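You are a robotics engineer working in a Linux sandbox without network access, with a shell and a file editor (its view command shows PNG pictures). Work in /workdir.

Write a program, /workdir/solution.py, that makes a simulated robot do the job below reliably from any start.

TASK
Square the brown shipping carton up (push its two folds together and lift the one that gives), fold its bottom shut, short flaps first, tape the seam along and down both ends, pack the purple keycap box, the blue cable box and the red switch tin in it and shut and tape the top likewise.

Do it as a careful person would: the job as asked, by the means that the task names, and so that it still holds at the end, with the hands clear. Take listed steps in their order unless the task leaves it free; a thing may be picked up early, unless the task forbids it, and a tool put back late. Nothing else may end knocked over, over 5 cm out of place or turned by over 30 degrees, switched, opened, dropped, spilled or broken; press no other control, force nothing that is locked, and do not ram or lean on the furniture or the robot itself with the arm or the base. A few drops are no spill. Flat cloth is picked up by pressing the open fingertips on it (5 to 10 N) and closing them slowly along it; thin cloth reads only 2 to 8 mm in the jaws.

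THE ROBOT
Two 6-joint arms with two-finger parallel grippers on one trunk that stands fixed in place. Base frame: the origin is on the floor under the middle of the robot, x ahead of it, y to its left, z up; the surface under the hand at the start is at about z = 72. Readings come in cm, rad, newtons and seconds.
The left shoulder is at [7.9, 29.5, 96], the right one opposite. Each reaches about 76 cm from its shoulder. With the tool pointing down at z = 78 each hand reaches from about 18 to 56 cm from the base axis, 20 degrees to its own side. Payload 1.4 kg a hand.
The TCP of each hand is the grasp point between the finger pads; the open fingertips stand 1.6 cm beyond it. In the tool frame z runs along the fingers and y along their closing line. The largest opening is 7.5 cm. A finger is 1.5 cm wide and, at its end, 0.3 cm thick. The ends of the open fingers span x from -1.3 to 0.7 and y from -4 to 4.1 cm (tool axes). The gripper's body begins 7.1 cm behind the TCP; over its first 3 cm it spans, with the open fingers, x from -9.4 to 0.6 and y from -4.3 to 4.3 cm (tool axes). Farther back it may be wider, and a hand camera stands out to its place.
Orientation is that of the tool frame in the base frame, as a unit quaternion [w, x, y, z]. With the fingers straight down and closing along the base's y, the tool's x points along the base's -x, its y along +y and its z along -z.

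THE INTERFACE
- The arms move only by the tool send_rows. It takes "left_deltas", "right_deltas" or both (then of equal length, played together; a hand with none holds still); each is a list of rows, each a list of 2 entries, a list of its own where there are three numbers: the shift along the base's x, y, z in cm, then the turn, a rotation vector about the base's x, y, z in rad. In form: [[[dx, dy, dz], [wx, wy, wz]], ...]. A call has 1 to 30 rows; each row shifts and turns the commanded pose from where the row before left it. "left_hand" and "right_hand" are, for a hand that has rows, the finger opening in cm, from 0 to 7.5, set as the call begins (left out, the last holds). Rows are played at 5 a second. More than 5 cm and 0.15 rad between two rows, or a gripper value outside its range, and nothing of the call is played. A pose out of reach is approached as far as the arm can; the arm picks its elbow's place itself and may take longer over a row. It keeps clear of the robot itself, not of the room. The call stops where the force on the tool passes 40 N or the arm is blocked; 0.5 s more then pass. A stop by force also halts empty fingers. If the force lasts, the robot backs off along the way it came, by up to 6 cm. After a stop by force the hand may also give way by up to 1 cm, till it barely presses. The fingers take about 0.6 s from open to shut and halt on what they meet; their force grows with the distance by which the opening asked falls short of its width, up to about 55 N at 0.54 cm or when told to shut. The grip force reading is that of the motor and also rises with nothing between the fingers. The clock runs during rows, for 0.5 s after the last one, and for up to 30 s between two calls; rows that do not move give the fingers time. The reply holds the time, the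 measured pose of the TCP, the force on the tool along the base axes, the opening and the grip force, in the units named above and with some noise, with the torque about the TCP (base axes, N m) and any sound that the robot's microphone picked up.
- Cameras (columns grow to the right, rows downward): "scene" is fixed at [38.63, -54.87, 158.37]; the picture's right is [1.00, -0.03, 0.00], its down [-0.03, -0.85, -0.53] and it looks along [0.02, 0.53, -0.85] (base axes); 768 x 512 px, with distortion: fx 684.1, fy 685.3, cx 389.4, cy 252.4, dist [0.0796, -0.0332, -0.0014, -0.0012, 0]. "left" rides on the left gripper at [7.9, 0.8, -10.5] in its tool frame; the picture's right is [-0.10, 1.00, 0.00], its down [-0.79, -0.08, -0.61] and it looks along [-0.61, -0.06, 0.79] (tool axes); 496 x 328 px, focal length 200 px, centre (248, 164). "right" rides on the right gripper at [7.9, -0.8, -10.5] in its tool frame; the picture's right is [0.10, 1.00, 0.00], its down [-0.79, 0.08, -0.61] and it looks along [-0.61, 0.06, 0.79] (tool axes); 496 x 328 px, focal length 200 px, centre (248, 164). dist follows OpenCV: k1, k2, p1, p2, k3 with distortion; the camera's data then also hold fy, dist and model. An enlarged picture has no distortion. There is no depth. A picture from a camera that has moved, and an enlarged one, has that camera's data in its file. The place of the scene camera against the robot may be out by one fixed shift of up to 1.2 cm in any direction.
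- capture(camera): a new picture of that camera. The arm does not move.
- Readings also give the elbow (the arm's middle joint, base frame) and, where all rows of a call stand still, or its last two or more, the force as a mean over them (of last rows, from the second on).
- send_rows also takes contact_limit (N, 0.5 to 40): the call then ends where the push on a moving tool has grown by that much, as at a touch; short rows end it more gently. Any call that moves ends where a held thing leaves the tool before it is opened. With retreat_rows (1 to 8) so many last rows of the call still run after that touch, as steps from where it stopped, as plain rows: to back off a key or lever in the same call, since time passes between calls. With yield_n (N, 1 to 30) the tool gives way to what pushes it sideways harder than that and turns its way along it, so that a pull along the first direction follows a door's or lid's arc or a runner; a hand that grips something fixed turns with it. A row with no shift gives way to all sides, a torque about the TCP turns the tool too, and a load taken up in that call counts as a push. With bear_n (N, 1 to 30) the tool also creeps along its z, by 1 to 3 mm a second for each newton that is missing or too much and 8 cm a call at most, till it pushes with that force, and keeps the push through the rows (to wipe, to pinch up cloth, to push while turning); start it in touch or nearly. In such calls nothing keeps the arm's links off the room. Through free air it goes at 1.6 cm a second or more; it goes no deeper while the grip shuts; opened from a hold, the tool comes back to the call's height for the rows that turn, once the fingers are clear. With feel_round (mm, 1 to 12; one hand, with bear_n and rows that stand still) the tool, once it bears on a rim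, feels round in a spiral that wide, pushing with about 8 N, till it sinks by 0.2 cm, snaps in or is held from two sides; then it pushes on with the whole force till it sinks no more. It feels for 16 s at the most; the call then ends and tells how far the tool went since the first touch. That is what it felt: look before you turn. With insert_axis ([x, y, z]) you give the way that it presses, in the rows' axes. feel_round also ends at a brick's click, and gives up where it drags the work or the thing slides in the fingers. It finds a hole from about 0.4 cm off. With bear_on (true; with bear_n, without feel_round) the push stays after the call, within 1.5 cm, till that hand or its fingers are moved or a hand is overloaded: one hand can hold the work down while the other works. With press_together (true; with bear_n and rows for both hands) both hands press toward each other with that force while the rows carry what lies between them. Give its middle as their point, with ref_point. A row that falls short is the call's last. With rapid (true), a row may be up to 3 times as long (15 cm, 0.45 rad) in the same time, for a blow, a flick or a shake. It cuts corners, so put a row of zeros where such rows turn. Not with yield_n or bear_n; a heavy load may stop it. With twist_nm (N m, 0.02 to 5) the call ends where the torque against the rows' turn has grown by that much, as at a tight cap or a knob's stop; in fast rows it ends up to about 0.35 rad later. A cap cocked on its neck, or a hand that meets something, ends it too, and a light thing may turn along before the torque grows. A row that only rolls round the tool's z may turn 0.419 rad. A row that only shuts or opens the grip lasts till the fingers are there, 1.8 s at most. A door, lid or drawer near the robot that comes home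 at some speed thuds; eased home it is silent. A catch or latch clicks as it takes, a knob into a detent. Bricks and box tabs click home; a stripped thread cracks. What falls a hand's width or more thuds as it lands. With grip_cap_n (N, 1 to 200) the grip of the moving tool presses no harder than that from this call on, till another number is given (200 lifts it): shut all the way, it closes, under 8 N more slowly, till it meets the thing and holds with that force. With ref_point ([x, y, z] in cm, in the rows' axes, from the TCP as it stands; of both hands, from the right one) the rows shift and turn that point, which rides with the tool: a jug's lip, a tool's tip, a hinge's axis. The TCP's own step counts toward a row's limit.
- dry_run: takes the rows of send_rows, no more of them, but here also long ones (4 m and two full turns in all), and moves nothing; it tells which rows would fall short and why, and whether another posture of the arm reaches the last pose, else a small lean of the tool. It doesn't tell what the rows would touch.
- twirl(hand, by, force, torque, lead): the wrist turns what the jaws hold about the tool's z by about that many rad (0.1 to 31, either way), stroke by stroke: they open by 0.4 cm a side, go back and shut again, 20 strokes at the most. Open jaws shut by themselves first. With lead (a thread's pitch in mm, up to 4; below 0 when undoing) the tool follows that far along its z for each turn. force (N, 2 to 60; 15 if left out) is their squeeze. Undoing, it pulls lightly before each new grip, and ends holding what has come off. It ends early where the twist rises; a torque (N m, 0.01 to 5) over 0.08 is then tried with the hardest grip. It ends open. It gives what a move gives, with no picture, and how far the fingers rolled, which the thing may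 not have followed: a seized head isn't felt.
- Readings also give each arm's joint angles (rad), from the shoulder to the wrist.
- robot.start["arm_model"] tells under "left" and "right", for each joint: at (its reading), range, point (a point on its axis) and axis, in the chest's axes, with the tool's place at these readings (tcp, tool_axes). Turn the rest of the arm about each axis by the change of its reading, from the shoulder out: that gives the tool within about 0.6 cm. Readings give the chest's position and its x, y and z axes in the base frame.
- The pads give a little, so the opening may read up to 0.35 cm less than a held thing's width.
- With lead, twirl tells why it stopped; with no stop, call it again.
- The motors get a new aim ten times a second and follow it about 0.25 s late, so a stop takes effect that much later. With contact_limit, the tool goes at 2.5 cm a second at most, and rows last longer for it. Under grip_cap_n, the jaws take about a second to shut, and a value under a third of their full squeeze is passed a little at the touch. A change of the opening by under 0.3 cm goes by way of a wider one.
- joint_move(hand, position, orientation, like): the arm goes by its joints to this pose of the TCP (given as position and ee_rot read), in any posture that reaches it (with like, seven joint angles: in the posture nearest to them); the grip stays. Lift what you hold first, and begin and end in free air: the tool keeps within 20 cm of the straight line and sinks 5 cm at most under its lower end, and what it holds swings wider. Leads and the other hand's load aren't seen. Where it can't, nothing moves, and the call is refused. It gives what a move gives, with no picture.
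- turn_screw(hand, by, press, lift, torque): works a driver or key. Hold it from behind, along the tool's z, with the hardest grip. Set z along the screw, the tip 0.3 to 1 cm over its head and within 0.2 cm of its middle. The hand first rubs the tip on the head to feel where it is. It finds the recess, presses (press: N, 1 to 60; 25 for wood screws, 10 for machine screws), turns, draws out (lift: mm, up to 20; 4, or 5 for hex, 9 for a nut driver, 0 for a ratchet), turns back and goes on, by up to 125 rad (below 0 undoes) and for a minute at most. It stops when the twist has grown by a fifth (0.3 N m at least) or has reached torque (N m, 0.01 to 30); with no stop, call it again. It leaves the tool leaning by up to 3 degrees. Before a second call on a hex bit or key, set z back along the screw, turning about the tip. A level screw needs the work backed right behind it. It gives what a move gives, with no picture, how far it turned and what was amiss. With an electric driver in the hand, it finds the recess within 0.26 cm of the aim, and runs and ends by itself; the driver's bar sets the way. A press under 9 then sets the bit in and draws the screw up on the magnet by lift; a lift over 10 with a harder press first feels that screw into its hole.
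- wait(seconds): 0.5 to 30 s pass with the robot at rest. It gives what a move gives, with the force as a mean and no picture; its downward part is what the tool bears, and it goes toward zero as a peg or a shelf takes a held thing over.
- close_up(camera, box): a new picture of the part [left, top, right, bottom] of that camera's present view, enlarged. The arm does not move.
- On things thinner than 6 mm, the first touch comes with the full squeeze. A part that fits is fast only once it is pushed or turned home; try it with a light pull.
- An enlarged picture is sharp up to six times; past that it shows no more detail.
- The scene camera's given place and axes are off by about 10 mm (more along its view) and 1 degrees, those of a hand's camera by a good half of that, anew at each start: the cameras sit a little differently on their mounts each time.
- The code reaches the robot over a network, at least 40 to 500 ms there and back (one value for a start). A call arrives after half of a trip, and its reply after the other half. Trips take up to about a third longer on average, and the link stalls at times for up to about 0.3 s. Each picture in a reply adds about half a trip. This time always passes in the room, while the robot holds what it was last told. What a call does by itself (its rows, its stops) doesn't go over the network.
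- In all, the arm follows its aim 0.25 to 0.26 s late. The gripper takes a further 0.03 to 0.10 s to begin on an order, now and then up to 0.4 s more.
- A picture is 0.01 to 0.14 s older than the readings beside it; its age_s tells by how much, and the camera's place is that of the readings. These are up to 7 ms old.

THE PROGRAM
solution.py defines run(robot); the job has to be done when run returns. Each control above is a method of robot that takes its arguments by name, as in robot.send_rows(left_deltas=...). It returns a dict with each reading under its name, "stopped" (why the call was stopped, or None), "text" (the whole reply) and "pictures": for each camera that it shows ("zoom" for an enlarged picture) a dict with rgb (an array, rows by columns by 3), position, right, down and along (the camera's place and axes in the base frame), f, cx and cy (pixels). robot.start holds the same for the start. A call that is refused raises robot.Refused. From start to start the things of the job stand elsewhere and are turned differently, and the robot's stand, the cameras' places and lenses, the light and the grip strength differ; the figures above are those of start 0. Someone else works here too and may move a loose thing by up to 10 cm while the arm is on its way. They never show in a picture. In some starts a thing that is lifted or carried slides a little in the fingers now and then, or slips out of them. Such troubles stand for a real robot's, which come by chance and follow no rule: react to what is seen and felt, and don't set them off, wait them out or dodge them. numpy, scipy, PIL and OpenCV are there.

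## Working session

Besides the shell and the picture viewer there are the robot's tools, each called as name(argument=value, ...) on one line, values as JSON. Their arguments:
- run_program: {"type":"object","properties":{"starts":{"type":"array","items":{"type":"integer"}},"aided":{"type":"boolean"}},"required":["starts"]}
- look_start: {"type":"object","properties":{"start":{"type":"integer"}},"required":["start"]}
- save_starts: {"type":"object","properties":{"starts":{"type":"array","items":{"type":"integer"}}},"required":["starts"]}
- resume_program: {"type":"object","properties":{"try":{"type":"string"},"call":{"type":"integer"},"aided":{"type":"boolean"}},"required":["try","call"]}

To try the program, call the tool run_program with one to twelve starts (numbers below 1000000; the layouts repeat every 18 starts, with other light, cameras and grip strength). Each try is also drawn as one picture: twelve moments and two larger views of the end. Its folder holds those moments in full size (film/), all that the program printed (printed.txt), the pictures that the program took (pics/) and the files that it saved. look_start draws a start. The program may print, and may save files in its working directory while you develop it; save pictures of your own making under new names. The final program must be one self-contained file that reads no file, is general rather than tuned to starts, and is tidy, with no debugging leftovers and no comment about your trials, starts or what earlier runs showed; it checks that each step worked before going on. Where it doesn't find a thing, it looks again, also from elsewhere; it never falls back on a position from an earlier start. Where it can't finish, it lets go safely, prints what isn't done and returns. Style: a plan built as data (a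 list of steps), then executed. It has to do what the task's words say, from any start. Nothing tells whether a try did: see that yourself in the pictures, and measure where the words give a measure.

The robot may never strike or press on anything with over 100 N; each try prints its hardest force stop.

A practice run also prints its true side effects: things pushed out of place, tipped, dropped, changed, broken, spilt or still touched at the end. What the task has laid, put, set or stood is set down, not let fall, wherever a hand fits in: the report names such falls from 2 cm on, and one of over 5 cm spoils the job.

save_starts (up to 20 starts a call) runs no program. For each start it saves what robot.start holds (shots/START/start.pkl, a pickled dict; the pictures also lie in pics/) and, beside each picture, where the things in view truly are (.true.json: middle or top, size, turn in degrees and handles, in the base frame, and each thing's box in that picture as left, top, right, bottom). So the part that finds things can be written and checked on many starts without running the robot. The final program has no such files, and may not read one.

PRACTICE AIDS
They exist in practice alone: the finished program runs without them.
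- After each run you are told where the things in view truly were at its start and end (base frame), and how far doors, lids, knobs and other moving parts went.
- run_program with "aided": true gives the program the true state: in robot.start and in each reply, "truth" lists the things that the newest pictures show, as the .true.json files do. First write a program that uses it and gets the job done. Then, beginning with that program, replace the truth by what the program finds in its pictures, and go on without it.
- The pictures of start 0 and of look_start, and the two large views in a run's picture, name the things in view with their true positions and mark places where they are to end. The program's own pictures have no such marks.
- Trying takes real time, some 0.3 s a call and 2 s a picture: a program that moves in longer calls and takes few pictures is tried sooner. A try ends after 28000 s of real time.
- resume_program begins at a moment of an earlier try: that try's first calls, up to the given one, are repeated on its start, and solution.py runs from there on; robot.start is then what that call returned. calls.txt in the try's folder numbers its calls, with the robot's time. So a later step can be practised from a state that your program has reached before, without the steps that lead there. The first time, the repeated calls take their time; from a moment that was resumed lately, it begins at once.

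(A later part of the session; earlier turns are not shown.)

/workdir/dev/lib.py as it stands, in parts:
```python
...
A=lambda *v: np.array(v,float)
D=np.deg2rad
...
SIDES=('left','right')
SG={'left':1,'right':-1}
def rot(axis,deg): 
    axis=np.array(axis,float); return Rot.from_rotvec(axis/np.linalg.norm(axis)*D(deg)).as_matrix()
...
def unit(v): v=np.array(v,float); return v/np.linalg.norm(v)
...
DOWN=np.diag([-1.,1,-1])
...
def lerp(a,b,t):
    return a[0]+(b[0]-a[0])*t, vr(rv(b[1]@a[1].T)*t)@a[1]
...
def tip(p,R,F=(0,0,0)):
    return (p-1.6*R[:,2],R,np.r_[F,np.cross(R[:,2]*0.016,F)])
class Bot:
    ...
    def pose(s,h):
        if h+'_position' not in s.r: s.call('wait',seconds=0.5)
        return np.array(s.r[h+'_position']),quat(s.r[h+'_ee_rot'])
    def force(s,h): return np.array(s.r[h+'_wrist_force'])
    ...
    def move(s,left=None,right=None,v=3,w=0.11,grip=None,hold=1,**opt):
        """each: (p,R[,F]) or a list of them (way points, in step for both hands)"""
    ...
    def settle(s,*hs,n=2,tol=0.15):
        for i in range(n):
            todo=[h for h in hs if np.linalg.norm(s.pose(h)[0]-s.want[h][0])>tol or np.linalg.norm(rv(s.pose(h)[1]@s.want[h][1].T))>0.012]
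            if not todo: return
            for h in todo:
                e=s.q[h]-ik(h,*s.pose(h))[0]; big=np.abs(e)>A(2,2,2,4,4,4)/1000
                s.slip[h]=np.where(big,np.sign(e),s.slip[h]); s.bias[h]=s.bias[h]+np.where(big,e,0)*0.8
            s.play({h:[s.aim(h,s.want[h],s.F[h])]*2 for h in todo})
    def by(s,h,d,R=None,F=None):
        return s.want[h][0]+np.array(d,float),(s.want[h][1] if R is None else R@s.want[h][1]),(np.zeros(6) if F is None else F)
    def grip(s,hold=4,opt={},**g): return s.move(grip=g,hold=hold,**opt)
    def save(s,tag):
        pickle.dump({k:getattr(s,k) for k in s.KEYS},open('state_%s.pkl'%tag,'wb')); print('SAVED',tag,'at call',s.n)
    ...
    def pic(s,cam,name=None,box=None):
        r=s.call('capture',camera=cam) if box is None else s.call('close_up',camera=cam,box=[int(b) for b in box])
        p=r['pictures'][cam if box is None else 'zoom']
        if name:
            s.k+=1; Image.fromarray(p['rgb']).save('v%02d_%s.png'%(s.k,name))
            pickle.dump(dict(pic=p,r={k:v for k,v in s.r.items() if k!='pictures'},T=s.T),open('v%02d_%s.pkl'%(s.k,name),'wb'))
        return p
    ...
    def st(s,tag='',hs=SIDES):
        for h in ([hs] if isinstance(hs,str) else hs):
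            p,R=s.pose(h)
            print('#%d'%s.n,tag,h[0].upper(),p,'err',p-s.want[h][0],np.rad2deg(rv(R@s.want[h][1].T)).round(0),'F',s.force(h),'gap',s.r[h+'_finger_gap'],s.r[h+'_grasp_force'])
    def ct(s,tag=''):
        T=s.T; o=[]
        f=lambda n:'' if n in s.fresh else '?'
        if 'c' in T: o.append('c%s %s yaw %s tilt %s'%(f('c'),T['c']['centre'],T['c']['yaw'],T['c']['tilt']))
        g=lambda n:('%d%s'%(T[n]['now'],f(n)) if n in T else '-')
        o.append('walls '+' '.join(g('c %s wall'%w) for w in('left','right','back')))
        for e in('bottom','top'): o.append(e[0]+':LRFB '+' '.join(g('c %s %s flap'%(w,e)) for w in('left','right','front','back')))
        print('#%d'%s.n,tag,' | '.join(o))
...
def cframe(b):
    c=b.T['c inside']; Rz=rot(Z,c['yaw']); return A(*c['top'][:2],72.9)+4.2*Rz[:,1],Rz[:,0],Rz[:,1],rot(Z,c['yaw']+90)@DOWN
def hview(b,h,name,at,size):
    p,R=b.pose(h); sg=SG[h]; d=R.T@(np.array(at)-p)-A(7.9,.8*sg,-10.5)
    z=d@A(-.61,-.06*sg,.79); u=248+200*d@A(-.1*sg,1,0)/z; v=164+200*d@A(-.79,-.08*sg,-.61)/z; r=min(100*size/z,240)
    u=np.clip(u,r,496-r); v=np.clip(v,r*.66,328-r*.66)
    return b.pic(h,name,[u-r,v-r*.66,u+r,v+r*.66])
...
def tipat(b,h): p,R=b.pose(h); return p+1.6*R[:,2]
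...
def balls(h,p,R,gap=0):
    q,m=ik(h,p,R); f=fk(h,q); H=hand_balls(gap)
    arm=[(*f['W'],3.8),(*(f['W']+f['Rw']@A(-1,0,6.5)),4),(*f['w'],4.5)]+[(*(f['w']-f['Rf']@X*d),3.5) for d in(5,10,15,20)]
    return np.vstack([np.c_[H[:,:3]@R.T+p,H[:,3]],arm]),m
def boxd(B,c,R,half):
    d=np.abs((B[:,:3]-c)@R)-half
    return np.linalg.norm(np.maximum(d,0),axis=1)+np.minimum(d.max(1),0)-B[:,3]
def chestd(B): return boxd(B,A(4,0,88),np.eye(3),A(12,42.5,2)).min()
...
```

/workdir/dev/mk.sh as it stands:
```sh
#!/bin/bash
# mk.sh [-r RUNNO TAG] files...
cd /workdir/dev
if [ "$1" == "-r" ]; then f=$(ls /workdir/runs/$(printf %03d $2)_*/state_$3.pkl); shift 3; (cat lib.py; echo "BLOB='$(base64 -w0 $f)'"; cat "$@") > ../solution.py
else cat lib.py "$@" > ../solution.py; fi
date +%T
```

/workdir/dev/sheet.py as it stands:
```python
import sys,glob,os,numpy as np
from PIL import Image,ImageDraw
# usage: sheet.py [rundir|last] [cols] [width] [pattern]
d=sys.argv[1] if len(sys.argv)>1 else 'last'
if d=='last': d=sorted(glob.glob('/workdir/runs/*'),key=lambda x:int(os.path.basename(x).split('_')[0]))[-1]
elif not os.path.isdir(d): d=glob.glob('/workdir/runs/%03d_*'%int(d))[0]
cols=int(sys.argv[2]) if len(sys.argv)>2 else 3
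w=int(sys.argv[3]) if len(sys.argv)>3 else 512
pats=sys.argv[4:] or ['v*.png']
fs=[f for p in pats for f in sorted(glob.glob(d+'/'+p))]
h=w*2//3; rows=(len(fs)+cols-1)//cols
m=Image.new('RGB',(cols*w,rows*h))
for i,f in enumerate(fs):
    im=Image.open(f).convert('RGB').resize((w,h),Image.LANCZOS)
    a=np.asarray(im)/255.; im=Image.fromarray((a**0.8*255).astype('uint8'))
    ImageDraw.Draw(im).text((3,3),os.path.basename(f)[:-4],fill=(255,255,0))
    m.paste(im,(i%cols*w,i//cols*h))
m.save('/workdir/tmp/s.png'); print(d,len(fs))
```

```bash
cd /workdir/dev && cat > p.py <<'E'
ROL=A(14.05,-5.1,0); HUB=A(3.25,.78,0)
def gun(b):
    t=b.T['red tape gun']; return A(*t['centre']),rot(Z,t['yaw'])
def gt(b,tag=''):
    t=b.T['red tape gun']; print('#%d'%b.n,tag,'gun' if 'red tape gun' in b.fresh else 'gun?',t['centre'],t['yaw'],t['tilt'])
def turn_gun(b,hub,yaw):
    o,G=gun(b); g=A(-5,-1.8,-.3)
    b.move(right=(o+G@g+Z*9,G@DOWN),grip=dict(right=6)); b.settle('right')
    b.move(right=(o+G@g,G@DOWN),v=1.5); b.grip(right=0); b.st('gun','right')
    G2=rot(Z,yaw); h0=o+G@HUB; P=[]
    for s in np.linspace(0,1,8):
        h,Gs=lerp((h0,G),(hub,G2),s); P.append((h+Gs@(g-HUB)+Z*.5,Gs@DOWN,Z*2))
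    b.move(right=P+[(P[-1][0]-Z*.5,P[-1][1])]); b.grip(right=6); b.move(right=b.by('right',Z*10)); gt(b,'turned')
def square(b):
    o,ex,ey,base=cframe(b)
    RL=rot(ey,-25)@base; RR=rot(ey,30)@base
    L=o-ex*10.5; Rr=o+ex*25.5
    b.move(right=tip(Rr+ex*1.5+Z*8,RR),left=tip(L-ex*1.5+Z*8,RL),grip=dict(left=0,right=0)); b.settle('left','right')
    b.move(left=[tip(L-ex*1.5+Z*2,RL),tip(L-ex*1.5-Z*0.4,RL)],right=[tip(Rr+ex*1.5+Z*2,RR),tip(Rr+ex*1.5-Z*.4,RR)],v=1)
    L[2]=tipat(b,'left')[2]+.1; Rr[2]=tipat(b,'right')[2]+.6; print(L,Rr)
    b.move(left=tip(L-ex*1,RL),right=tip(Rr+ex*1,RR),v=.5)
    b.move(left=[tip(L+ex*.3,RL),tip(L+ex*.3,RL,ex*5)],right=[tip(Rr-ex*.5,RR),tip(Rr-ex*.5,RR,-ex*5)],v=.5); b.st('touch')
    for f in [10,20,30]:
        b.move(left=tip(L+ex*.3,RL,ex*f-Z*2),right=tip(Rr-ex*.5+Z*1.5,RR,-ex*f+Z),v=.5); b.ct()
        if b.T['c left wall']['now']>5 or b.T['c back wall']['now']<175: break
    o,ex,ey,base=cframe(b); L=L+ex*.3
    B=o+ex*10.5+Z*.3
    def arc(th,r=14.7): return B+r*(ex*np.cos(D(th))+Z*np.sin(D(th)))
    for th,f in [(14,19),(20,16),(30,12),(45,8),(65,5),(90,3)]:
        d=unit(arc(th)-L); F=-f*unit(d*.7+.3*unit(arc(th)-B))
        b.move(left=tip(L,rot(ey,-25-th/5)@base,-ex*(F@ex)-Z),right=tip(arc(th),rot(ey,30+th/4)@base,F),v=.7)
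    b.ct('90')
    b.move(left=b.by('left',-ex*12+Z*14))
    Rt=lambda th:rot(ey,min(52,30+th/4)-max(0,th-90)/2)@base
    b.move(right=[tip(arc(th,15.1),Rt(th),-3*unit(arc(th)-B)) for th in (97,105,112,120,127,133)],v=.8,hold=3); b.ct('135')
    b.move(right=[tip(arc(th,15.1),Rt(th),-3*unit(arc(th)-B)) for th in (125,115,105,97,90)],v=.8)
    b.move(right=b.by('right',Z*2.5+ex*2.5),v=1); b.ct('rel')
E
cat > e10.py <<'E'
def run(robot):
    b=Bot(robot)
    c=b.T['packing board']['centre']
    b.move(right=(A(c[0]-4,c[1]-25,97),DOWN)); b.pic('right','g'); b.pic('scene'); gt(b)
    o,G=gun(b); b.mem['gun0']=(o,G)
    turn_gun(b,o+G@HUB-Y*3,55)
    b.pic('right','g'); b.pic('scene','g'); b.save('a')
    square(b)
    b.pic('scene','sq'); b.save('b')
E
./mk.sh p.py e10.py
```

```text
00:59:04
```

run_program(starts=[2], aided=true)

```text
start 2: the program ran to its end; ended at 70 s after 33 calls; force stops 0; side effects: none; picture: runs/019_start2/film.png
truly, at the start (base frame, cm): brown shipping carton middle [45.0, -8.3, 73.1], turned -93.0 degrees; purple keycap box middle [39.6, 21.6, 74.4], turned -46.0 degrees; brown shipping carton inside top [40.8, -8.1, 80.7], turned -93.0 degrees; blue cable box middle [66.3, 14.8, 74.7], turned -93.0 degrees; red switch tin middle [58.4, 8.2, 75.0], turned -68.0 degrees; folded purple t-shirt middle [39.5, 59.9, 75.1], turned -89.0 degrees; folded purple t-shirt middle [39.2, 60.2, 73.0], turned -91.0 degrees; brown shipping carton front bottom flap middle [36.4, -7.8, 73.1], turned to 0.0 degrees (shut 90.0, open 0.0); brown shipping carton left bottom flap middle [36.9, -4.9, 73.7], turned to 0.0 degrees (shut 90.0, open 0.0); brown shipping carton back bottom flap middle [35.6, -22.8, 74.0], turned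 to 0.0 degrees (shut 90.0, open 0.0); brown shipping carton left wall middle [45.1, -5.2, 73.7], turned to 2.0 degrees (shut 90.0, open 0.0); brown shipping carton back wall middle [44.3, -23.2, 74.0], turned to 178.0 degrees (shut 90.0, open 0.0); packing board middle [47.6, -15.9, 72.4], turned -93.0 degrees; brown shipping carton left top flap middle [53.4, -5.6, 73.7], turned to 0.0 degrees (shut 90.0, open 0.0); brown shipping carton front top flap middle [53.6, -8.7, 73.1], turned to 0.0 degrees (shut 90.0, open 0.0); brown shipping carton back top flap middle [52.9, -23.6, 74.0], turned to 0.0 degrees (shut 90.0, open 0.0)
truly, at the end (base frame, cm): brown shipping carton middle [44.8, -12.3, 73.1], turned -93.0 degrees; purple keycap box middle [39.6, 21.6, 74.4], turned -46.0 degrees; brown shipping carton inside top [40.6, -12.0, 80.7], turned -93.0 degrees; blue cable box middle [66.3, 14.8, 74.7], turned -93.0 degrees; red switch tin middle [58.4, 8.2, 75.0], turned -68.0 degrees; brown shipping carton back wall middle [44.0, -27.2, 74.0], turned to 178.0 degrees (shut 90.0, open 0.0); brown shipping carton back top flap middle [52.6, -27.7, 74.0], turned to 0.0 degrees (shut 90.0, open 0.0); brown shipping carton back bottom flap middle [35.4, -26.8, 74.0], turned to 0.0 degrees (shut 90.0, open 0.0); packing board middle [47.6, -15.9, 72.4], turned -93.0 degrees; brown shipping carton front top flap middle [53.4, -12.7, 73.1], turned to 0.0 degrees (shut 90.0, open 0.0); brown shipping carton left wall middle [45.0, -9.2, 73.7], turned to 2.0 degrees (shut 90.0, open 0.0); brown shipping carton front bottom flap middle [36.2, -11.8, 73.1], turned to 0.0 degrees (shut 90.0, open 0.0); red tape gun middle [46.6, -48.5, 75.8], turned 52.0 degrees; brown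 shipping carton left top flap middle [53.2, -9.7, 73.7], turned to 0.0 degrees (shut 90.0, open 0.0); brown shipping carton left bottom flap middle [36.7, -8.8, 73.7], turned to 0.0 degrees (shut 90.0, open 0.0)
truly, parts that move: brown shipping carton front bottom flap turns from 90 (shut) to 0 (open) degrees: 0 at the start, 0 to 0 on the way, 0 at the end; brown shipping carton left bottom flap turns from 90 (shut) to 0 (open) degrees: 0 at the start, 0 to 0 on the way, 0 at the end; brown shipping carton back bottom flap turns from 90 (shut) to 0 (open) degrees: 0 at the start, 0 to 0 on the way, 0 at the end; brown shipping carton left wall turns from 90 (shut) to 0 (open) degrees: 2 at the start, 2 to 2 on the way, 2 at the end; brown shipping carton back wall turns from 90 (shut) to 0 (open) degrees: 178 at the start, 178 to 178 on the way, 178 at the end; brown shipping carton left top flap turns from 90 (shut) to 0 (open) degrees: 0 at the start, 0 to 0 on the way, 0 at the end; brown shipping carton front top flap turns from 90 (shut) to 0 (open) degrees: 0 at the start, 0 to 0 on the way, 0 at the end; brown shipping carton back top flap turns from 90 (shut) to 0 (open) degrees: 0 at the start, 0 to 0 on the way, 0 at the end
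#3  gun [44.6, -44.6, 75.8] 2.0 0
#8 gun R [ 38.97 -46.51  76.03] err [-0.7   0.06  0.53] [ 0.  1. -1.] F [-1.5  0.6  7.4] gap 2.18 55.7
#11 turned gun [46.6, -48.5, 75.8] 52.0 0
SAVED a at call 13
[45.54  2.17 73.5 ] [ 43.66 -33.78  74.06]
#19 touch L [45.04  1.   75.37] err [-0.52 -1.54  0.42] [-3.  1. -1.] F [-4.7  1.9  0.6] gap 0.0 40.7
#19 touch R [ 43.85 -31.86  76.  ] err [0.21 2.22 0.55] [ 4. -0. -0.] F [ 4.3 -2.8 -2.2] gap 0.0 42.3
#20  c [44.8, -12.0, 73.4] yaw -93.0 tilt 2 | walls 2 2? 178 | b:LRFB 0 0 0 0 | t:LRFB 0 0 0 0
#21  c [44.8, -12.3, 73.1] yaw -93.0 tilt 0 | walls 2 2? 178 | b:LRFB 0 0 0 0 | t:LRFB 0 0 0 0
#22  c [44.8, -12.3, 73.1] yaw -93.0 tilt 0 | walls 2 2? 178 | b:LRFB 0 0 0 0 | t:LRFB 0 0 0 0
#28 90 c [44.8, -12.3, 73.1] yaw -93.0 tilt 0 | walls 2 2? 178 | b:LRFB 0 0 0 0 | t:LRFB 0 0 0 0
#30 135 c [44.8, -12.3, 73.1] yaw -93.0 tilt 0 | walls 2 2? 178 | b:LRFB 0 0 0 0 | t:LRFB 0 0 0 0
#32 rel c [44.8, -12.3, 73.1] yaw -93.0 tilt 0 | walls 2 2? 178 | b:LRFB 0? 0 0 0 | t:LRFB 0 0 0 0
SAVED b at call 33
```

```bash
cd /workdir/dev && cat > e11.py <<'E'
def run(robot):
    b=Bot(robot); b.pic('scene')
    for tl,tr,g in [(35,0,0),(35,30,1.3),(35,30,0.9),(35,-8,0),(25,0,0),(50,0,0)]:
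        o,ex,ey,base=cframe(b)
        RL=rot(ey,-tl)@base; RR=rot(ey,tr)@base
        L=o-ex*10.8+Z*.15; Rr=o+ex*(26+g/2)+Z*(g/4)
        b.move(right=tip(Rr+ex*1.5+Z*4,RR),left=tip(L-ex*1.5+Z*4,RL),grip=dict(left=0,right=g))
        b.move(left=tip(L-ex*1.5,RL,-Z*4),right=tip(Rr+ex*1.5,RR,-Z*4),v=1)
        L[2]=tipat(b,'left')[2]; Rr[2]=tipat(b,'right')[2]
        b.move(left=[tip(L,RL,-Z*3),tip(L,RL,ex*8-Z*4)],right=[tip(Rr,RR,-Z*3),tip(Rr,RR,-ex*8-Z*3)],v=.5)
        log=[]
        def note():
            l=tipat(b,'left')-L; r=tipat(b,'right')-Rr
            log.append('%.1f/%d(%.1f %.1f|%.1f %.1f)'%(180-b.T['c back wall']['now'],b.T['c']['tilt'],l@ex,l[2],r@ex,r[2]))
        note()
        for f in [12,17,22,28]:
            b.move(left=tip(L,RL,ex*f-Z*4),right=tip(Rr+Z*1.5,RR,-ex*f),v=.5,hold=2); note()
            if b.T['c back wall']['now']<175: break
        print(tl,tr,g,'z %.1f %.1f'%(L[2],Rr[2]),*log)
        b.move(left=[tip(L,RL,ex*6-Z*2),tip(L-ex*2,RL)],right=[tip(Rr,RR,-ex*6),tip(Rr+ex*2,RR)],v=.7); b.pic('scene'); print('  back to',b.T['c back wall']['now'])
E
./mk.sh -r 19 a e11.py
```

```text
01:02:13
```

resume_program(try="runs/019_start2", call=13, aided=true)

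```text
start 2: the program crashed; ended at 34 s after 6 calls; force stops 1, the hardest at 40 N; side effects: oc work board is still touched; picture: runs/020_start2/film.png
truly, at the start (base frame, cm): brown shipping carton middle [45.0, -8.3, 73.1], turned -93.0 degrees; purple keycap box middle [39.6, 21.6, 74.4], turned -46.0 degrees; brown shipping carton inside top [40.8, -8.1, 80.7], turned -93.0 degrees; blue cable box middle [66.3, 14.8, 74.7], turned -93.0 degrees; red switch tin middle [58.4, 8.2, 75.0], turned -68.0 degrees; folded purple t-shirt middle [39.5, 59.9, 75.1], turned -89.0 degrees; folded purple t-shirt middle [39.2, 60.2, 73.0], turned -91.0 degrees; brown shipping carton front bottom flap middle [36.4, -7.8, 73.1], turned to 0.0 degrees (shut 90.0, open 0.0); brown shipping carton left bottom flap middle [36.9, -4.9, 73.7], turned to 0.0 degrees (shut 90.0, open 0.0); brown shipping carton back bottom flap middle [35.6, -22.8, 74.0], turned to 0.0 degrees (shut 90.0, open 0.0); brown shipping carton left wall middle [45.1, -5.2, 73.7], turned to 2.0 degrees (shut 90.0, open 0.0); brown shipping carton back wall middle [44.3, -23.2, 74.0], turned to 178.0 degrees (shut 90.0, open 0.0); packing board middle [47.6, -15.9, 72.4], turned -93.0 degrees; brown shipping carton left top flap middle [53.4, -5.6, 73.7], turned to 0.0 degrees (shut 90.0, open 0.0); brown shipping carton front top flap middle [53.6, -8.7, 73.1], turned to 0.0 degrees (shut 90.0, open 0.0); brown shipping carton back top flap middle [52.9, -23.6, 74.0], turned to 0.0 degrees (shut 90.0, open 0.0)
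truly, at the end (base frame, cm): brown shipping carton middle [45.0, -9.2, 73.1], turned -93.0 degrees; purple keycap box middle [39.6, 21.6, 74.4], turned -46.0 degrees; blue cable box middle [66.3, 14.8, 74.7], turned -93.0 degrees; red switch tin middle [58.4, 8.2, 75.0], turned -68.0 degrees; brown shipping carton left wall middle [45.2, -6.2, 73.7], turned to 2.0 degrees (shut 90.0, open 0.0); brown shipping carton back wall middle [44.2, -24.2, 74.0], turned to 178.0 degrees (shut 90.0, open 0.0); brown shipping carton right bottom flap middle [35.8, -26.7, 73.3], turned to -0.0 degrees (shut 90.0, open 0.0); red tape gun middle [46.6, -48.5, 75.8], turned 52.0 degrees; brown shipping carton left bottom flap middle [37.0, -5.7, 73.7], turned to 0.0 degrees (shut 90.0, open 0.0); brown shipping carton left top flap middle [53.4, -6.7, 73.7], turned to 0.0 degrees (shut 90.0, open 0.0); brown shipping carton back bottom flap middle [35.6, -23.7, 74.0], turned to 0.0 degrees (shut 90.0, open 0.0); brown shipping carton back top flap middle [52.8, -24.7, 74.0], turned to 0.0 degrees (shut 90.0, open 0.0); brown shipping carton front top flap middle [53.6, -9.7, 73.1], turned to 0.0 degrees (shut 90.0, open 0.0); packing board middle [47.6, -15.9, 72.4], turned -93.0 degrees; yellow tray middle [62.2, -65.5, 73.5], turned -90.0 degrees; carton leaflet middle [88.0, -8.5, 85.3], turned -100.0 degrees
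truly, parts that move: brown shipping carton front bottom flap turns from 90 (shut) to 0 (open) degrees: 0 at the start, 0 to 0 on the way, 0 at the end; brown shipping carton left bottom flap turns from 90 (shut) to 0 (open) degrees: 0 at the start, 0 to 0 on the way, 0 at the end; brown shipping carton back bottom flap turns from 90 (shut) to 0 (open) degrees: 0 at the start, 0 to 0 on the way, 0 at the end; brown shipping carton left wall turns from 90 (shut) to 0 (open) degrees: 2 at the start, 2 to 2 on the way, 2 at the end; brown shipping carton back wall turns from 90 (shut) to 0 (open) degrees: 178 at the start, 178 to 178 on the way, 178 at the end; brown shipping carton left top flap turns from 90 (shut) to 0 (open) degrees: 0 at the start, 0 to 0 on the way, 0 at the end; brown shipping carton front top flap turns from 90 (shut) to 0 (open) degrees: 0 at the start, 0 to 0 on the way, 0 at the end; brown shipping carton back top flap turns from 90 (shut) to 0 (open) degrees: 0 at the start, 0 to 0 on the way, 0 at the end
  [18] stops so far: 1, the hardest at 40 N | stopped in row 9 (left hand): the force on the tool passed its limit at 40 N (the readings are from after the stop); the commanded pose is now the measured one
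#18 STOP L [45.59  2.66 75.27] err [-0.02 -0.72  0.54] [-1.  0. -0.] F [ 0.3 -0.6  0.1] gap 0.0 0.0
#18 STOP R [ 43.08 -35.    74.41] err [-0.55 -0.72  0.12] [-2.  1. -0.] F [0.5 0.6 1.8] gap 0.0 41.6
#18  c [45.0, -9.2, 73.1] yaw -93.0 tilt 0 | walls 2 2? 178 | b:LRFB 0 0? 0 0 | t:LRFB 0 0? 0 0
Traceback (most recent call last):
  File "solution.py", line 221, in run
    b.move(left=[tip(L,RL,-Z*3),tip(L,RL,ex*8-Z*4)],right=[tip(Rr,RR,-Z*3),tip(Rr,RR,-ex*8-Z*3)],v=.5)
    ~~~~~~^^^^^^^^^^^^^^^^^^^^^^^^^^^^^^^^^^^^^^^^^^^^^^^^^^^^^^^^^^^^^^^^^^^^^^^^^^^^^^^^^^^^^^^^^^^^
  File "solution.py", line 127, in move
    return s.play(paths,grip,**opt)
           ~~~~~~^^^^^^^^^^^^^^^^^^
  File "solution.py", line 105, in play
    s.st('STOP'); s.ct(); s.pic('scene','stop'); raise RuntimeError('stop')
                                                 ^^^^^^^^^^^^^^^^^^^^^^^^^^
RuntimeError: stop
```

```bash
cd /workdir/dev && cat > e11.py <<'E'
def run(robot):
    b=Bot(robot); b.pic('scene')
    for tl,tr,g in [(35,0,0),(35,-8,0),(25,0,0),(48,0,0),(35,12,0)]:
        o,ex,ey,base=cframe(b)
        RL=rot(ey,-tl)@base; RR=rot(ey,tr)@base
        L=o-ex*11.3+Z*.15; Rr=o+ex*(25.3+g/2)+Z*(g/4)
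        b.move(right=tip(Rr+ex*2+Z*4,RR),left=tip(L-ex*.3+Z*4,RL),grip=dict(left=0,right=g))
        b.move(left=tip(L-ex*.3+Z*1.8,RL),right=tip(Rr+ex*2+Z*1.8,RR),v=1); b.settle('left')
        b.move(left=tip(L-ex*.3,RL,-Z*3),right=tip(Rr+ex*2,RR,-Z*3),v=1)
        L=tipat(b,'left'); Rr[2]=tipat(b,'right')[2]
        b.move(left=tip(L,RL,-Z*3),right=[tip(Rr+ex*2+Z*.25,RR),tip(Rr+Z*.2,RR,-ex*4)],v=.5)
        log=[]
        def note():
            l=tipat(b,'left')-L; r=tipat(b,'right')-Rr
            log.append('%.1f/%d(%.1f %.1f|%.1f %.1f F%.0f)'%(180-b.T['c back wall']['now'],b.T['c']['tilt'],l@ex,l[2],r@ex,r[2],b.force('right')@ex))
        note()
        for f in [10,15,20,26]:
            b.move(left=tip(L,RL,ex*f*.8-Z*4),right=tip(Rr+Z*(.3 if f<12 else 1.2),RR,-ex*f),v=.5,hold=2); note()
            if b.T['c back wall']['now']<175: break
        print(tl,tr,g,'z %.1f %.1f'%(L[2],Rr[2]),*log)
        hview(b,'left','L',L,7); hview(b,'right','R',Rr,7)
        b.move(left=[tip(L,RL,ex*5-Z*2),tip(L,RL),tip(L-ex*1+Z*2,RL)],right=[tip(Rr+Z*.5,RR,-ex*6),tip(Rr+ex*2+Z*.5,RR)],v=.7); b.pic('scene'); print('  back to',b.T['c back wall']['now'])
E
./mk.sh -r 19 a e11.py
```

```text
01:04:21
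```

resume_program(try="runs/019_start2", call=13, aided=true)

```text
start 2: the program ran to its end; ended at 141 s after 71 calls; force stops 0; side effects: none; picture: runs/021_start2/film.png
truly, at the start (base frame, cm): brown shipping carton middle [45.0, -8.3, 73.1], turned -93.0 degrees; purple keycap box middle [39.6, 21.6, 74.4], turned -46.0 degrees; brown shipping carton inside top [40.8, -8.1, 80.7], turned -93.0 degrees; blue cable box middle [66.3, 14.8, 74.7], turned -93.0 degrees; red switch tin middle [58.4, 8.2, 75.0], turned -68.0 degrees; folded purple t-shirt middle [39.5, 59.9, 75.1], turned -89.0 degrees; folded purple t-shirt middle [39.2, 60.2, 73.0], turned -91.0 degrees; brown shipping carton front bottom flap middle [36.4, -7.8, 73.1], turned to 0.0 degrees (shut 90.0, open 0.0); brown shipping carton left bottom flap middle [36.9, -4.9, 73.7], turned to 0.0 degrees (shut 90.0, open 0.0); brown shipping carton back bottom flap middle [35.6, -22.8, 74.0], turned to 0.0 degrees (shut 90.0, open 0.0); brown shipping carton left wall middle [45.1, -5.2, 73.7], turned to 2.0 degrees (shut 90.0, open 0.0); brown shipping carton back wall middle [44.3, -23.2, 74.0], turned to 178.0 degrees (shut 90.0, open 0.0); packing board middle [47.6, -15.9, 72.4], turned -93.0 degrees; brown shipping carton left top flap middle [53.4, -5.6, 73.7], turned to 0.0 degrees (shut 90.0, open 0.0); brown shipping carton front top flap middle [53.6, -8.7, 73.1], turned to 0.0 degrees (shut 90.0, open 0.0); brown shipping carton back top flap middle [52.9, -23.6, 74.0], turned to 0.0 degrees (shut 90.0, open 0.0)
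truly, at the end (base frame, cm): brown shipping carton middle [47.2, -0.8, 73.1], turned -95.0 degrees; purple keycap box middle [39.6, 21.6, 74.4], turned -46.0 degrees; blue cable box middle [66.3, 14.8, 74.7], turned -93.0 degrees; red switch tin middle [59.0, 10.9, 75.0], turned -57.0 degrees; brown shipping carton left wall middle [47.4, 2.2, 73.7], turned to 2.0 degrees (shut 90.0, open 0.0); brown shipping carton right wall middle [45.7, -18.8, 73.3], turned to 2.0 degrees (shut 90.0, open 0.0); brown shipping carton left bottom flap middle [39.2, 2.8, 73.7], turned to 0.0 degrees (shut 90.0, open 0.0); brown shipping carton right bottom flap middle [37.5, -18.1, 73.3], turned to -0.0 degrees (shut 90.0, open 0.0); brown shipping carton back wall middle [46.0, -15.8, 74.0], turned to 178.0 degrees (shut 90.0, open 0.0); brown shipping carton left top flap middle [55.6, 1.5, 73.7], turned to 0.0 degrees (shut 90.0, open 0.0); packing board middle [47.6, -15.9, 72.4], turned -93.0 degrees; brown shipping carton front bottom flap middle [38.6, -0.1, 73.1], turned to 0.0 degrees (shut 90.0, open 0.0); brown shipping carton back top flap middle [54.6, -16.5, 74.0], turned to 0.0 degrees (shut 90.0, open 0.0); brown shipping carton back bottom flap middle [37.3, -15.1, 74.0], turned to 0.0 degrees (shut 90.0, open 0.0); brown shipping carton front top flap middle [55.8, -1.5, 73.1], turned to 0.0 degrees (shut 90.0, open 0.0); red tape gun middle [46.6, -48.5, 75.8], turned 52.0 degrees
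truly, parts that move: brown shipping carton front bottom flap turns from 90 (shut) to 0 (open) degrees: 0 at the start, 0 to 0 on the way, 0 at the end; brown shipping carton left bottom flap turns from 90 (shut) to 0 (open) degrees: 0 at the start, 0 to 0 on the way, 0 at the end; brown shipping carton back bottom flap turns from 90 (shut) to 0 (open) degrees: 0 at the start, 0 to 0 on the way, 0 at the end; brown shipping carton left wall turns from 90 (shut) to 0 (open) degrees: 2 at the start, 2 to 7.1 on the way, 2 at the end; brown shipping carton back wall turns from 90 (shut) to 0 (open) degrees: 178 at the start, 172.9 to 178 on the way, 178 at the end; brown shipping carton left top flap turns from 90 (shut) to 0 (open) degrees: 0 at the start, 0 to 0 on the way, 0 at the end; brown shipping carton front top flap turns from 90 (shut) to 0 (open) degrees: 0 at the start, 0 to 0 on the way, 0 at the end; brown shipping carton back top flap turns from 90 (shut) to 0 (open) degrees: 0 at the start, 0 to 0 on the way, 0 at the end
35 0 0 z 73.5 72.7 2.0/0(0.0 0.2|-0.5 0.1 F3) 2.0/0(0.3 0.3|-1.5 0.2 F8) 2.0/1(0.4 0.3|-1.7 0.9 F11) 2.0/1(0.5 0.4|-1.9 1.0 F17) 6.1/0(0.7 0.4|-2.2 1.3 F23)
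  back to 178.0
35 -8 0 z 73.4 72.8 2.0/0(0.0 0.2|-1.0 0.2 F4) 2.0/0(0.5 0.3|-1.3 0.3 F9) 2.0/2(0.6 0.4|-1.5 1.1 F12) 2.0/2(0.7 0.4|-1.8 1.3 F15) 2.0/2(0.7 0.4|-2.2 1.3 F21)
  back to 178.0
25 0 0 z 73.3 72.7 2.0/0(-0.3 0.1|-0.4 0.1 F4) 2.0/0(0.2 0.2|-1.9 0.1 F8) 2.0/1(0.4 0.3|-2.1 1.0 F12) 2.0/2(0.5 0.3|-2.3 1.2 F16) 6.5/0(0.7 0.4|-2.6 1.4 F21)
  back to 178.0
48 0 0 z 73.6 72.7 2.0/0(0.0 0.0|-0.9 0.3 F5) 2.0/1(0.3 0.1|-1.1 0.5 F9) 2.0/2(0.4 0.1|-1.4 1.2 F14) 2.0/2(0.5 0.2|-1.6 1.3 F18) 6.9/0(0.7 0.2|-1.9 1.5 F23)
  back to 178.0
35 12 0 z 73.3 72.7 2.0/0(-0.2 0.1|-1.4 0.2 F3) 2.0/0(0.3 0.2|-1.7 0.2 F7) 2.0/1(0.4 0.3|-1.9 1.3 F12) 2.0/2(0.6 0.3|-2.1 1.4 F17) 2.0/2(0.7 0.4|-2.3 1.4 F21)
  back to 178.0
```

```bash
cd /workdir/dev && python3 sheet.py last 4 400 'v0[1-8]*.png'
```

```text
/workdir/runs/021_start2 8
```

View /workdir/tmp/s.png

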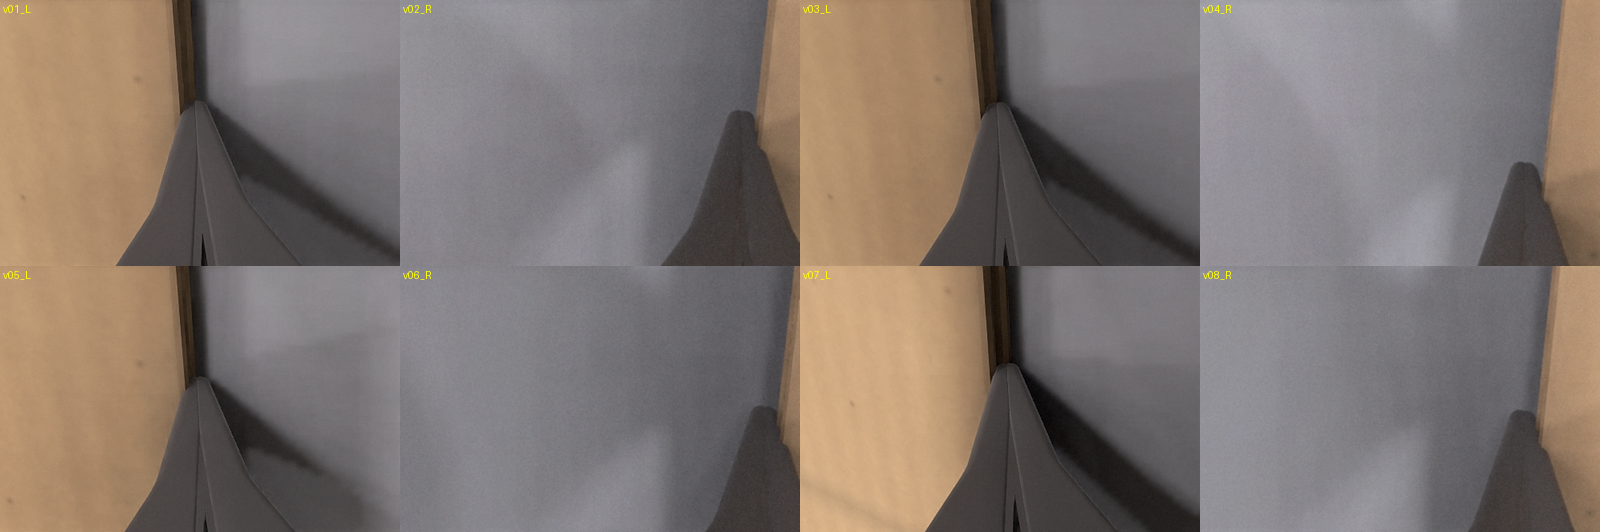

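```bash
cd /workdir/dev
python3 - <<'E'
s=open('p.py').read()
s=s[:s.index('def square')]+'''def square(b):
    o,ex,ey,base=cframe(b)
    RL=rot(ey,-35)@base; RR=base
    L=o-ex*11.6+Z*.15; Rr=o+ex*25.3
    b.move(right=tip(Rr+ex*2+Z*8,RR),left=tip(L+Z*8,RL),grip=dict(left=0,right=0))
    b.move(left=tip(L+Z*1.8,RL),right=tip(Rr+ex*2+Z*1.8,RR),v=2); b.settle('left')
    b.move(left=tip(L,RL,-Z*3),right=tip(Rr+ex*2,RR,-Z*3),v=1)
    L=tipat(b,'left'); Rr[2]=tipat(b,'right')[2]
    b.move(left=tip(L,RL,-Z*3),right=[tip(Rr+ex*2+Z*.25,RR),tip(Rr+Z*.2,RR,-ex*4)],v=.5)
    Rr=Rr-ex*1.2
    for f in [10,18,23,28,32]:
        b.move(left=tip(L,RL,ex*f*.8-Z*4),right=tip(Rr+Z*(.3 if f<12 else 1.2),RR,-ex*f),v=.5,hold=2)
        if b.T['c back wall']['now']<175: break
    print('pop at',f,b.force('right'))
    o,ex,ey,base=cframe(b)
    B=o+ex*10.6+Z*.3
    def arc(th,r=15.4): return B+r*(ex*np.cos(D(th))+Z*np.sin(D(th)))
    def at(th,f):
        R=rot(ey,-min(th,100)/3.6)@base; F=-f*unit(unit(arc(th)-L)*.8+.2*unit(arc(th)-B))
        return tip(arc(th)+R[:,2]*min(2,1+th/40)-R[:,1]*.6,R,F)
    for th,f in [(10,f-3),(15,16),(20,13),(30,10),(45,7),(65,5),(90,3.5),(105,3)]:
        r=at(th,f)
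        b.move(left=tip(L,rot(ey,-35-th/6)@base,-ex*(r[2][:3]@ex)*.8-Z*2),right=r,v=.7); print(th,b.T['c left wall']['now'],b.T['c']['tilt'],b.pose('right')[0]-r[0])
    b.move(left=b.by('left',-ex*12+Z*14))
    b.move(right=[at(th,3) for th in (112,120,127,134)],v=.8,hold=3); b.ct('135'); b.st('','right')
    b.move(right=[at(th,0) for th in (125,115,105,97,90,82)],v=.8)
    b.move(right=b.by('right',Z*4+ex*2.5),v=1); b.ct('rel')
'''
open('p.py','w').write(s)
E
cat > e12.py <<'E'
def run(robot):
    b=Bot(robot); b.pic('scene')
    square(b)
    b.pic('scene','sq'); b.save('a')
E
./mk.sh -r 19 a p.py e12.py
cat > t.py <<'E'
from lib import *
def boxes(c,fl):
    I=np.eye(3); out=[(c+Z*7.65,I,A(12.4,10.4,.2)),(c-Z*7.65,I,A(12.4,10.4,.2))]
    for sg in(1,-1):
        out.append((c+A(3.8,10.65*sg,0),I,A(8.2,.2,7.6)))
    return out
for xc in (42,46):
  for yc in (-24,-8):
    for h in SIDES:
      sg=SG[h]; c=A(xc,yc,80.7); res=[]
      for t in (30,40,50,60):
       for hd in (0,15,30,45,60):
        for ph in range(-180,180,30):
          m=9
          for fl in (0,45,90,118):
            u=A(-np.cos(D(fl)),-sg*np.sin(D(fl)),0); n=A(-np.sin(D(fl)),sg*np.cos(D(fl)),0); H=c+A(-4.4,10.65*sg,0)
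            R=rot(Z,sg*(hd*min(1,fl/90)-90))@rot(Y,-t)@rot(Z,ph*sg)@DOWN
            p=H+u*5.5+n*.9-Z*2-1.6*R[:,2]
            B,mm=balls(h,p,R); Bf=B[np.linalg.norm(B[:,:3]-p,axis=1)>3]
            d=min(boxd(Bf,*x).min() for x in boxes(c,fl)+[(H+u*3.8,np.column_stack([u,n,Z]),A(3.8,.2,7.3))])
            m=min(m,mm*10,chestd(B)-1,d)
          res.append((round(m,1),t,hd,ph))
      print(xc,yc,h,' '.join('%.1f:%d/%d/%d'%r for r in sorted(res,reverse=True)[:7]))
E
python3 t.py
```

```text
01:09:33
42 -24 left 0.1:60/30/-90 -0.2:60/15/-90 -0.2:60/0/120 -0.2:60/0/-90 -0.3:60/30/120 -0.3:60/30/90 -0.4:60/60/90
42 -24 right 0.3:50/45/-180 0.1:60/45/-180 -0.0:60/30/-180 0.0:50/30/-180 -0.1:40/60/150 -0.2:60/45/120 -0.2:60/0/120
42 -8 left -0.2:60/45/120 -0.2:60/0/120 -0.3:60/30/120 -0.3:60/30/90 -0.4:60/60/90 -0.4:60/45/90 -0.4:60/45/30
42 -8 right -0.2:60/45/120 -0.2:60/0/120 -0.2:50/0/-180 -0.2:40/0/-180 -0.3:60/30/120 -0.3:60/30/90 -0.3:60/15/150
46 -24 left 0.4:60/60/-90 0.4:60/45/-90 0.1:60/30/-90 -0.2:60/15/-90 -0.2:60/0/120 -0.2:60/0/-90 -0.3:60/30/120
46 -24 right -0.0:60/30/-180 0.0:50/30/-180 -0.1:40/60/150 -0.2:60/45/120 -0.2:60/0/120 -0.2:50/60/150 -0.2:50/0/-180
46 -8 left -0.2:60/45/120 -0.2:60/0/120 -0.3:60/30/120 -0.3:60/30/90 -0.3:60/15/150 -0.4:60/60/90 -0.4:60/45/90
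46 -8 right -0.2:60/45/120 -0.2:60/0/120 -0.2:50/0/-180 -0.2:40/0/-180 -0.3:60/60/120 -0.3:60/30/120 -0.3:60/30/90
```

resume_program(try="runs/019_start2", call=13, aided=true)

```text
start 2: the program ran to its end; ended at 75 s after 24 calls; force stops 0; side effects: none; picture: runs/022_start2/film.png
truly, at the start (base frame, cm): brown shipping carton middle [45.0, -8.3, 73.1], turned -93.0 degrees; purple keycap box middle [39.6, 21.6, 74.4], turned -46.0 degrees; brown shipping carton inside top [40.8, -8.1, 80.7], turned -93.0 degrees; blue cable box middle [66.3, 14.8, 74.7], turned -93.0 degrees; red switch tin middle [58.4, 8.2, 75.0], turned -68.0 degrees; folded purple t-shirt middle [39.5, 59.9, 75.1], turned -89.0 degrees; folded purple t-shirt middle [39.2, 60.2, 73.0], turned -91.0 degrees; brown shipping carton front bottom flap middle [36.4, -7.8, 73.1], turned to 0.0 degrees (shut 90.0, open 0.0); brown shipping carton left bottom flap middle [36.9, -4.9, 73.7], turned to 0.0 degrees (shut 90.0, open 0.0); brown shipping carton back bottom flap middle [35.6, -22.8, 74.0], turned to 0.0 degrees (shut 90.0, open 0.0); brown shipping carton left wall middle [45.1, -5.2, 73.7], turned to 2.0 degrees (shut 90.0, open 0.0); brown shipping carton back wall middle [44.3, -23.2, 74.0], turned to 178.0 degrees (shut 90.0, open 0.0); packing board middle [47.6, -15.9, 72.4], turned -93.0 degrees; brown shipping carton left top flap middle [53.4, -5.6, 73.7], turned to 0.0 degrees (shut 90.0, open 0.0); brown shipping carton front top flap middle [53.6, -8.7, 73.1], turned to 0.0 degrees (shut 90.0, open 0.0); brown shipping carton back top flap middle [52.9, -23.6, 74.0], turned to 0.0 degrees (shut 90.0, open 0.0)
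truly, at the end (base frame, cm): brown shipping carton middle [48.6, -2.6, 73.1], turned -88.0 degrees; purple keycap box middle [39.6, 21.6, 74.4], turned -46.0 degrees; blue cable box middle [66.3, 14.8, 74.7], turned -93.0 degrees; red switch tin middle [58.8, 14.1, 75.0], turned -69.0 degrees; brown shipping carton left wall middle [48.3, 7.9, 80.8], turned to 89.1 degrees (shut 90.0, open 0.0); brown shipping carton left bottom flap middle [40.0, 7.6, 80.8], turned to 0.6 degrees (shut 90.0, open 0.0); brown shipping carton right bottom flap middle [40.8, -13.8, 80.7], turned to -0.6 degrees (shut 90.0, open 0.0); brown shipping carton left top flap middle [56.5, 8.1, 80.8], turned to 1.3 degrees (shut 90.0, open 0.0); brown shipping carton right wall middle [49.0, -13.4, 80.8], turned to 89.1 degrees (shut 90.0, open 0.0); brown shipping carton back bottom flap middle [40.0, -3.2, 88.4], turned to 0.0 degrees (shut 90.0, open 0.0); brown shipping carton right top flap middle [57.3, -13.1, 80.7], turned to -0.0 degrees (shut 90.0, open 0.0); brown shipping carton back wall middle [48.6, -2.9, 88.4], turned to 90.9 degrees (shut 90.0, open 0.0); packing board middle [47.6, -15.9, 72.4], turned -93.0 degrees; brown shipping carton back top flap middle [57.3, -2.6, 88.5], turned to -1.3 degrees (shut 90.0, open 0.0); brown shipping carton front bottom flap middle [40.0, -3.0, 73.2], turned to 1.2 degrees (shut 90.0, open 0.0); brown shipping carton front top flap middle [57.3, -2.3, 73.1], turned to 1.0 degrees (shut 90.0, open 0.0)
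truly, parts that move: brown shipping carton front bottom flap turns from 90 (shut) to 0 (open) degrees: 0 at the start, 0 to 1.3 on the way, 1.2 at the end; brown shipping carton left bottom flap turns from 90 (shut) to 0 (open) degrees: 0 at the start, 0 to 0.6 on the way, 0.6 at the end; brown shipping carton back bottom flap turns from 90 (shut) to 0 (open) degrees: 0 at the start, 0 to 0 on the way, 0 at the end; brown shipping carton left wall turns from 90 (shut) to 0 (open) degrees: 2 at the start, 2 to 135 on the way, 89.1 at the end; brown shipping carton back wall turns from 90 (shut) to 0 (open) degrees: 178 at the start, 45 to 178 on the way, 90.9 at the end; brown shipping carton left top flap turns from 90 (shut) to 0 (open) degrees: 0 at the start, 0 to 6.2 on the way, 1.3 at the end; brown shipping carton front top flap turns from 90 (shut) to 0 (open) degrees: 0 at the start, 0 to 1.9 on the way, 1 at the end; brown shipping carton back top flap turns from 90 (shut) to 0 (open) degrees: 0 at the start, -2.1 to 0 on the way, -1.3 at the end
pop at 28 [ -1.9 -24.3  -0.5]
10 9.3 0 [-0.51  1.72  0.11]
15 12.8 0 [-0.53  1.51 -0.16]
20 17.1 0 [-0.41  1.33 -0.22]
30 26.1 0 [-0.36  1.05 -0.23]
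45 40.3 0 [-0.38  0.73 -0.08]
65 61.2 0 [-0.45  0.59  0.14]
90 90.8 2 [0.32 1.21 0.72]
  !IK right [ 44.45 -16.82  88.41] [ 0.43  1.    0.8   1.57 -0.39  0.55] -0.03
105 128.8 2 [ 7.84  3.46 -2.35]
  !IK right [ 44.72 -12.91  87.8 ] [ 0.51  1.31  0.24  1.88 -0.4   0.64] -0.34
#34 135 c [48.5, -4.6, 73.1] yaw -88.0 tilt 0 | walls 135 2? 45 | b:LRFB 0 0 1 0 | t:LRFB 4 0 1 -1
#34  R [49.53 -6.19 82.75] err [ 4.38  0.62 -1.45] [  7. -17.   1.] F [ 3.6 -3.4  7.4] gap 0.0 41.9
  !IK right [45.11 -7.28 84.59] [ 0.6   1.38  0.24  1.84 -0.37  0.73] -0.3
#36 rel c [48.6, -2.6, 73.1] yaw -88.0 tilt 0 | walls 89 2? 90 | b:LRFB 0 0 1 0 | t:LRFB 1 0 1 -1
SAVED a at call 37
```

```bash
cd /workdir/dev && python3 - <<'E'
s=open('p.py').read()
s=s.replace("R=rot(ey,-min(th,100)/3.6)@base;","R=rot(ex,min(th,90)/3)@rot(ey,-min(th,100)/3.6)@base;")
s=s.replace("tip(arc(th)+R[:,2]*min(2,1+th/40)-R[:,1]*.6,R,F)","tip(arc(th)+R[:,2]*min(2,1+th/40)-R[:,1]*.6+F*.08,R,F)")
s=s.replace("; print(th,b.T['c left wall']['now'],b.T['c']['tilt'],b.pose('right')[0]-r[0])","")
s=s.replace("for th in (112,120,127,134)]","for th in (112,120)]").replace("for th in (125,115,105","for th in (115,105")
s+='''def stand(b,to,yaw=10):
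    o,ex,ey,base=cframe(b); h='right'
    Rc=rot(Z,b.T['c']['yaw']+90); P=o+ey*12.2
    Rt=lambda a,Rc=Rc:Rc@rot(Y,a)@rot(Z,90)@DOWN
    def at(t,u,z): return P+Rc@rot(Y,t)@A(u-24.6,0,15.5+z)
    R=Rt(-48); n=Rc@rot(Y,42)@Z
    b.move(right=tip(at(0,-2.5,6)+n*2,R),grip=dict(right=4))
    b.move(right=tip(at(0,-2.5,-3)+n*2,R),v=1.5); b.ct()
    b.move(right=[tip(at(t,u,z)+n*2,R) for t,u,z in [(0,2.5,-3),(10,3.2,-2),(20,3.8,-1.4),(30,4.3,-.8),(42,5,0)]],v=1.2); b.ct()
    b.move(right=tip(at(42,5,0),R),v=.6,grip=dict(right=0),hold=3); b.ct(); b.st('grip',h)
    Rn=rot(Z,yaw); Q=A(*to,72.9)-Rn@X*7.8
    def at2(t,u,z): return Q+Rn@rot(Y,t)@A(u-24.6,0,15.5+z)
    b.move(right=[tip(at(42,5,0)+Z*2,R),tip(at2(70,5,0)+Z*2,Rt(-20,Rn))],v=1.5); b.ct('air')
    b.move(right=tip(at2(70,5,0),Rt(-20,Rn)),v=.7); b.ct('down')
    b.grip(right=2.5); b.ct('open')
    b.move(right=[tip(at2(t,4,0),Rt(-20,Rn)) for t in (75,80,85,90)],v=.8); b.ct('stood')
    b.move(right=b.by(h,Z*7-X*1,rot(Y,-10))); b.ct()
'''
open('p.py','w').write(s)
E
cat > e12.py <<'E'
def run(robot):
    b=Bot(robot); b.pic('scene')
    square(b)
    b.pic('scene','sq'); b.save('a')
    stand(b,(46,-14))
    b.pic('scene','st'); b.save('b')
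E
./mk.sh -r 19 a p.py e12.py
```

```text
01:12:26
```

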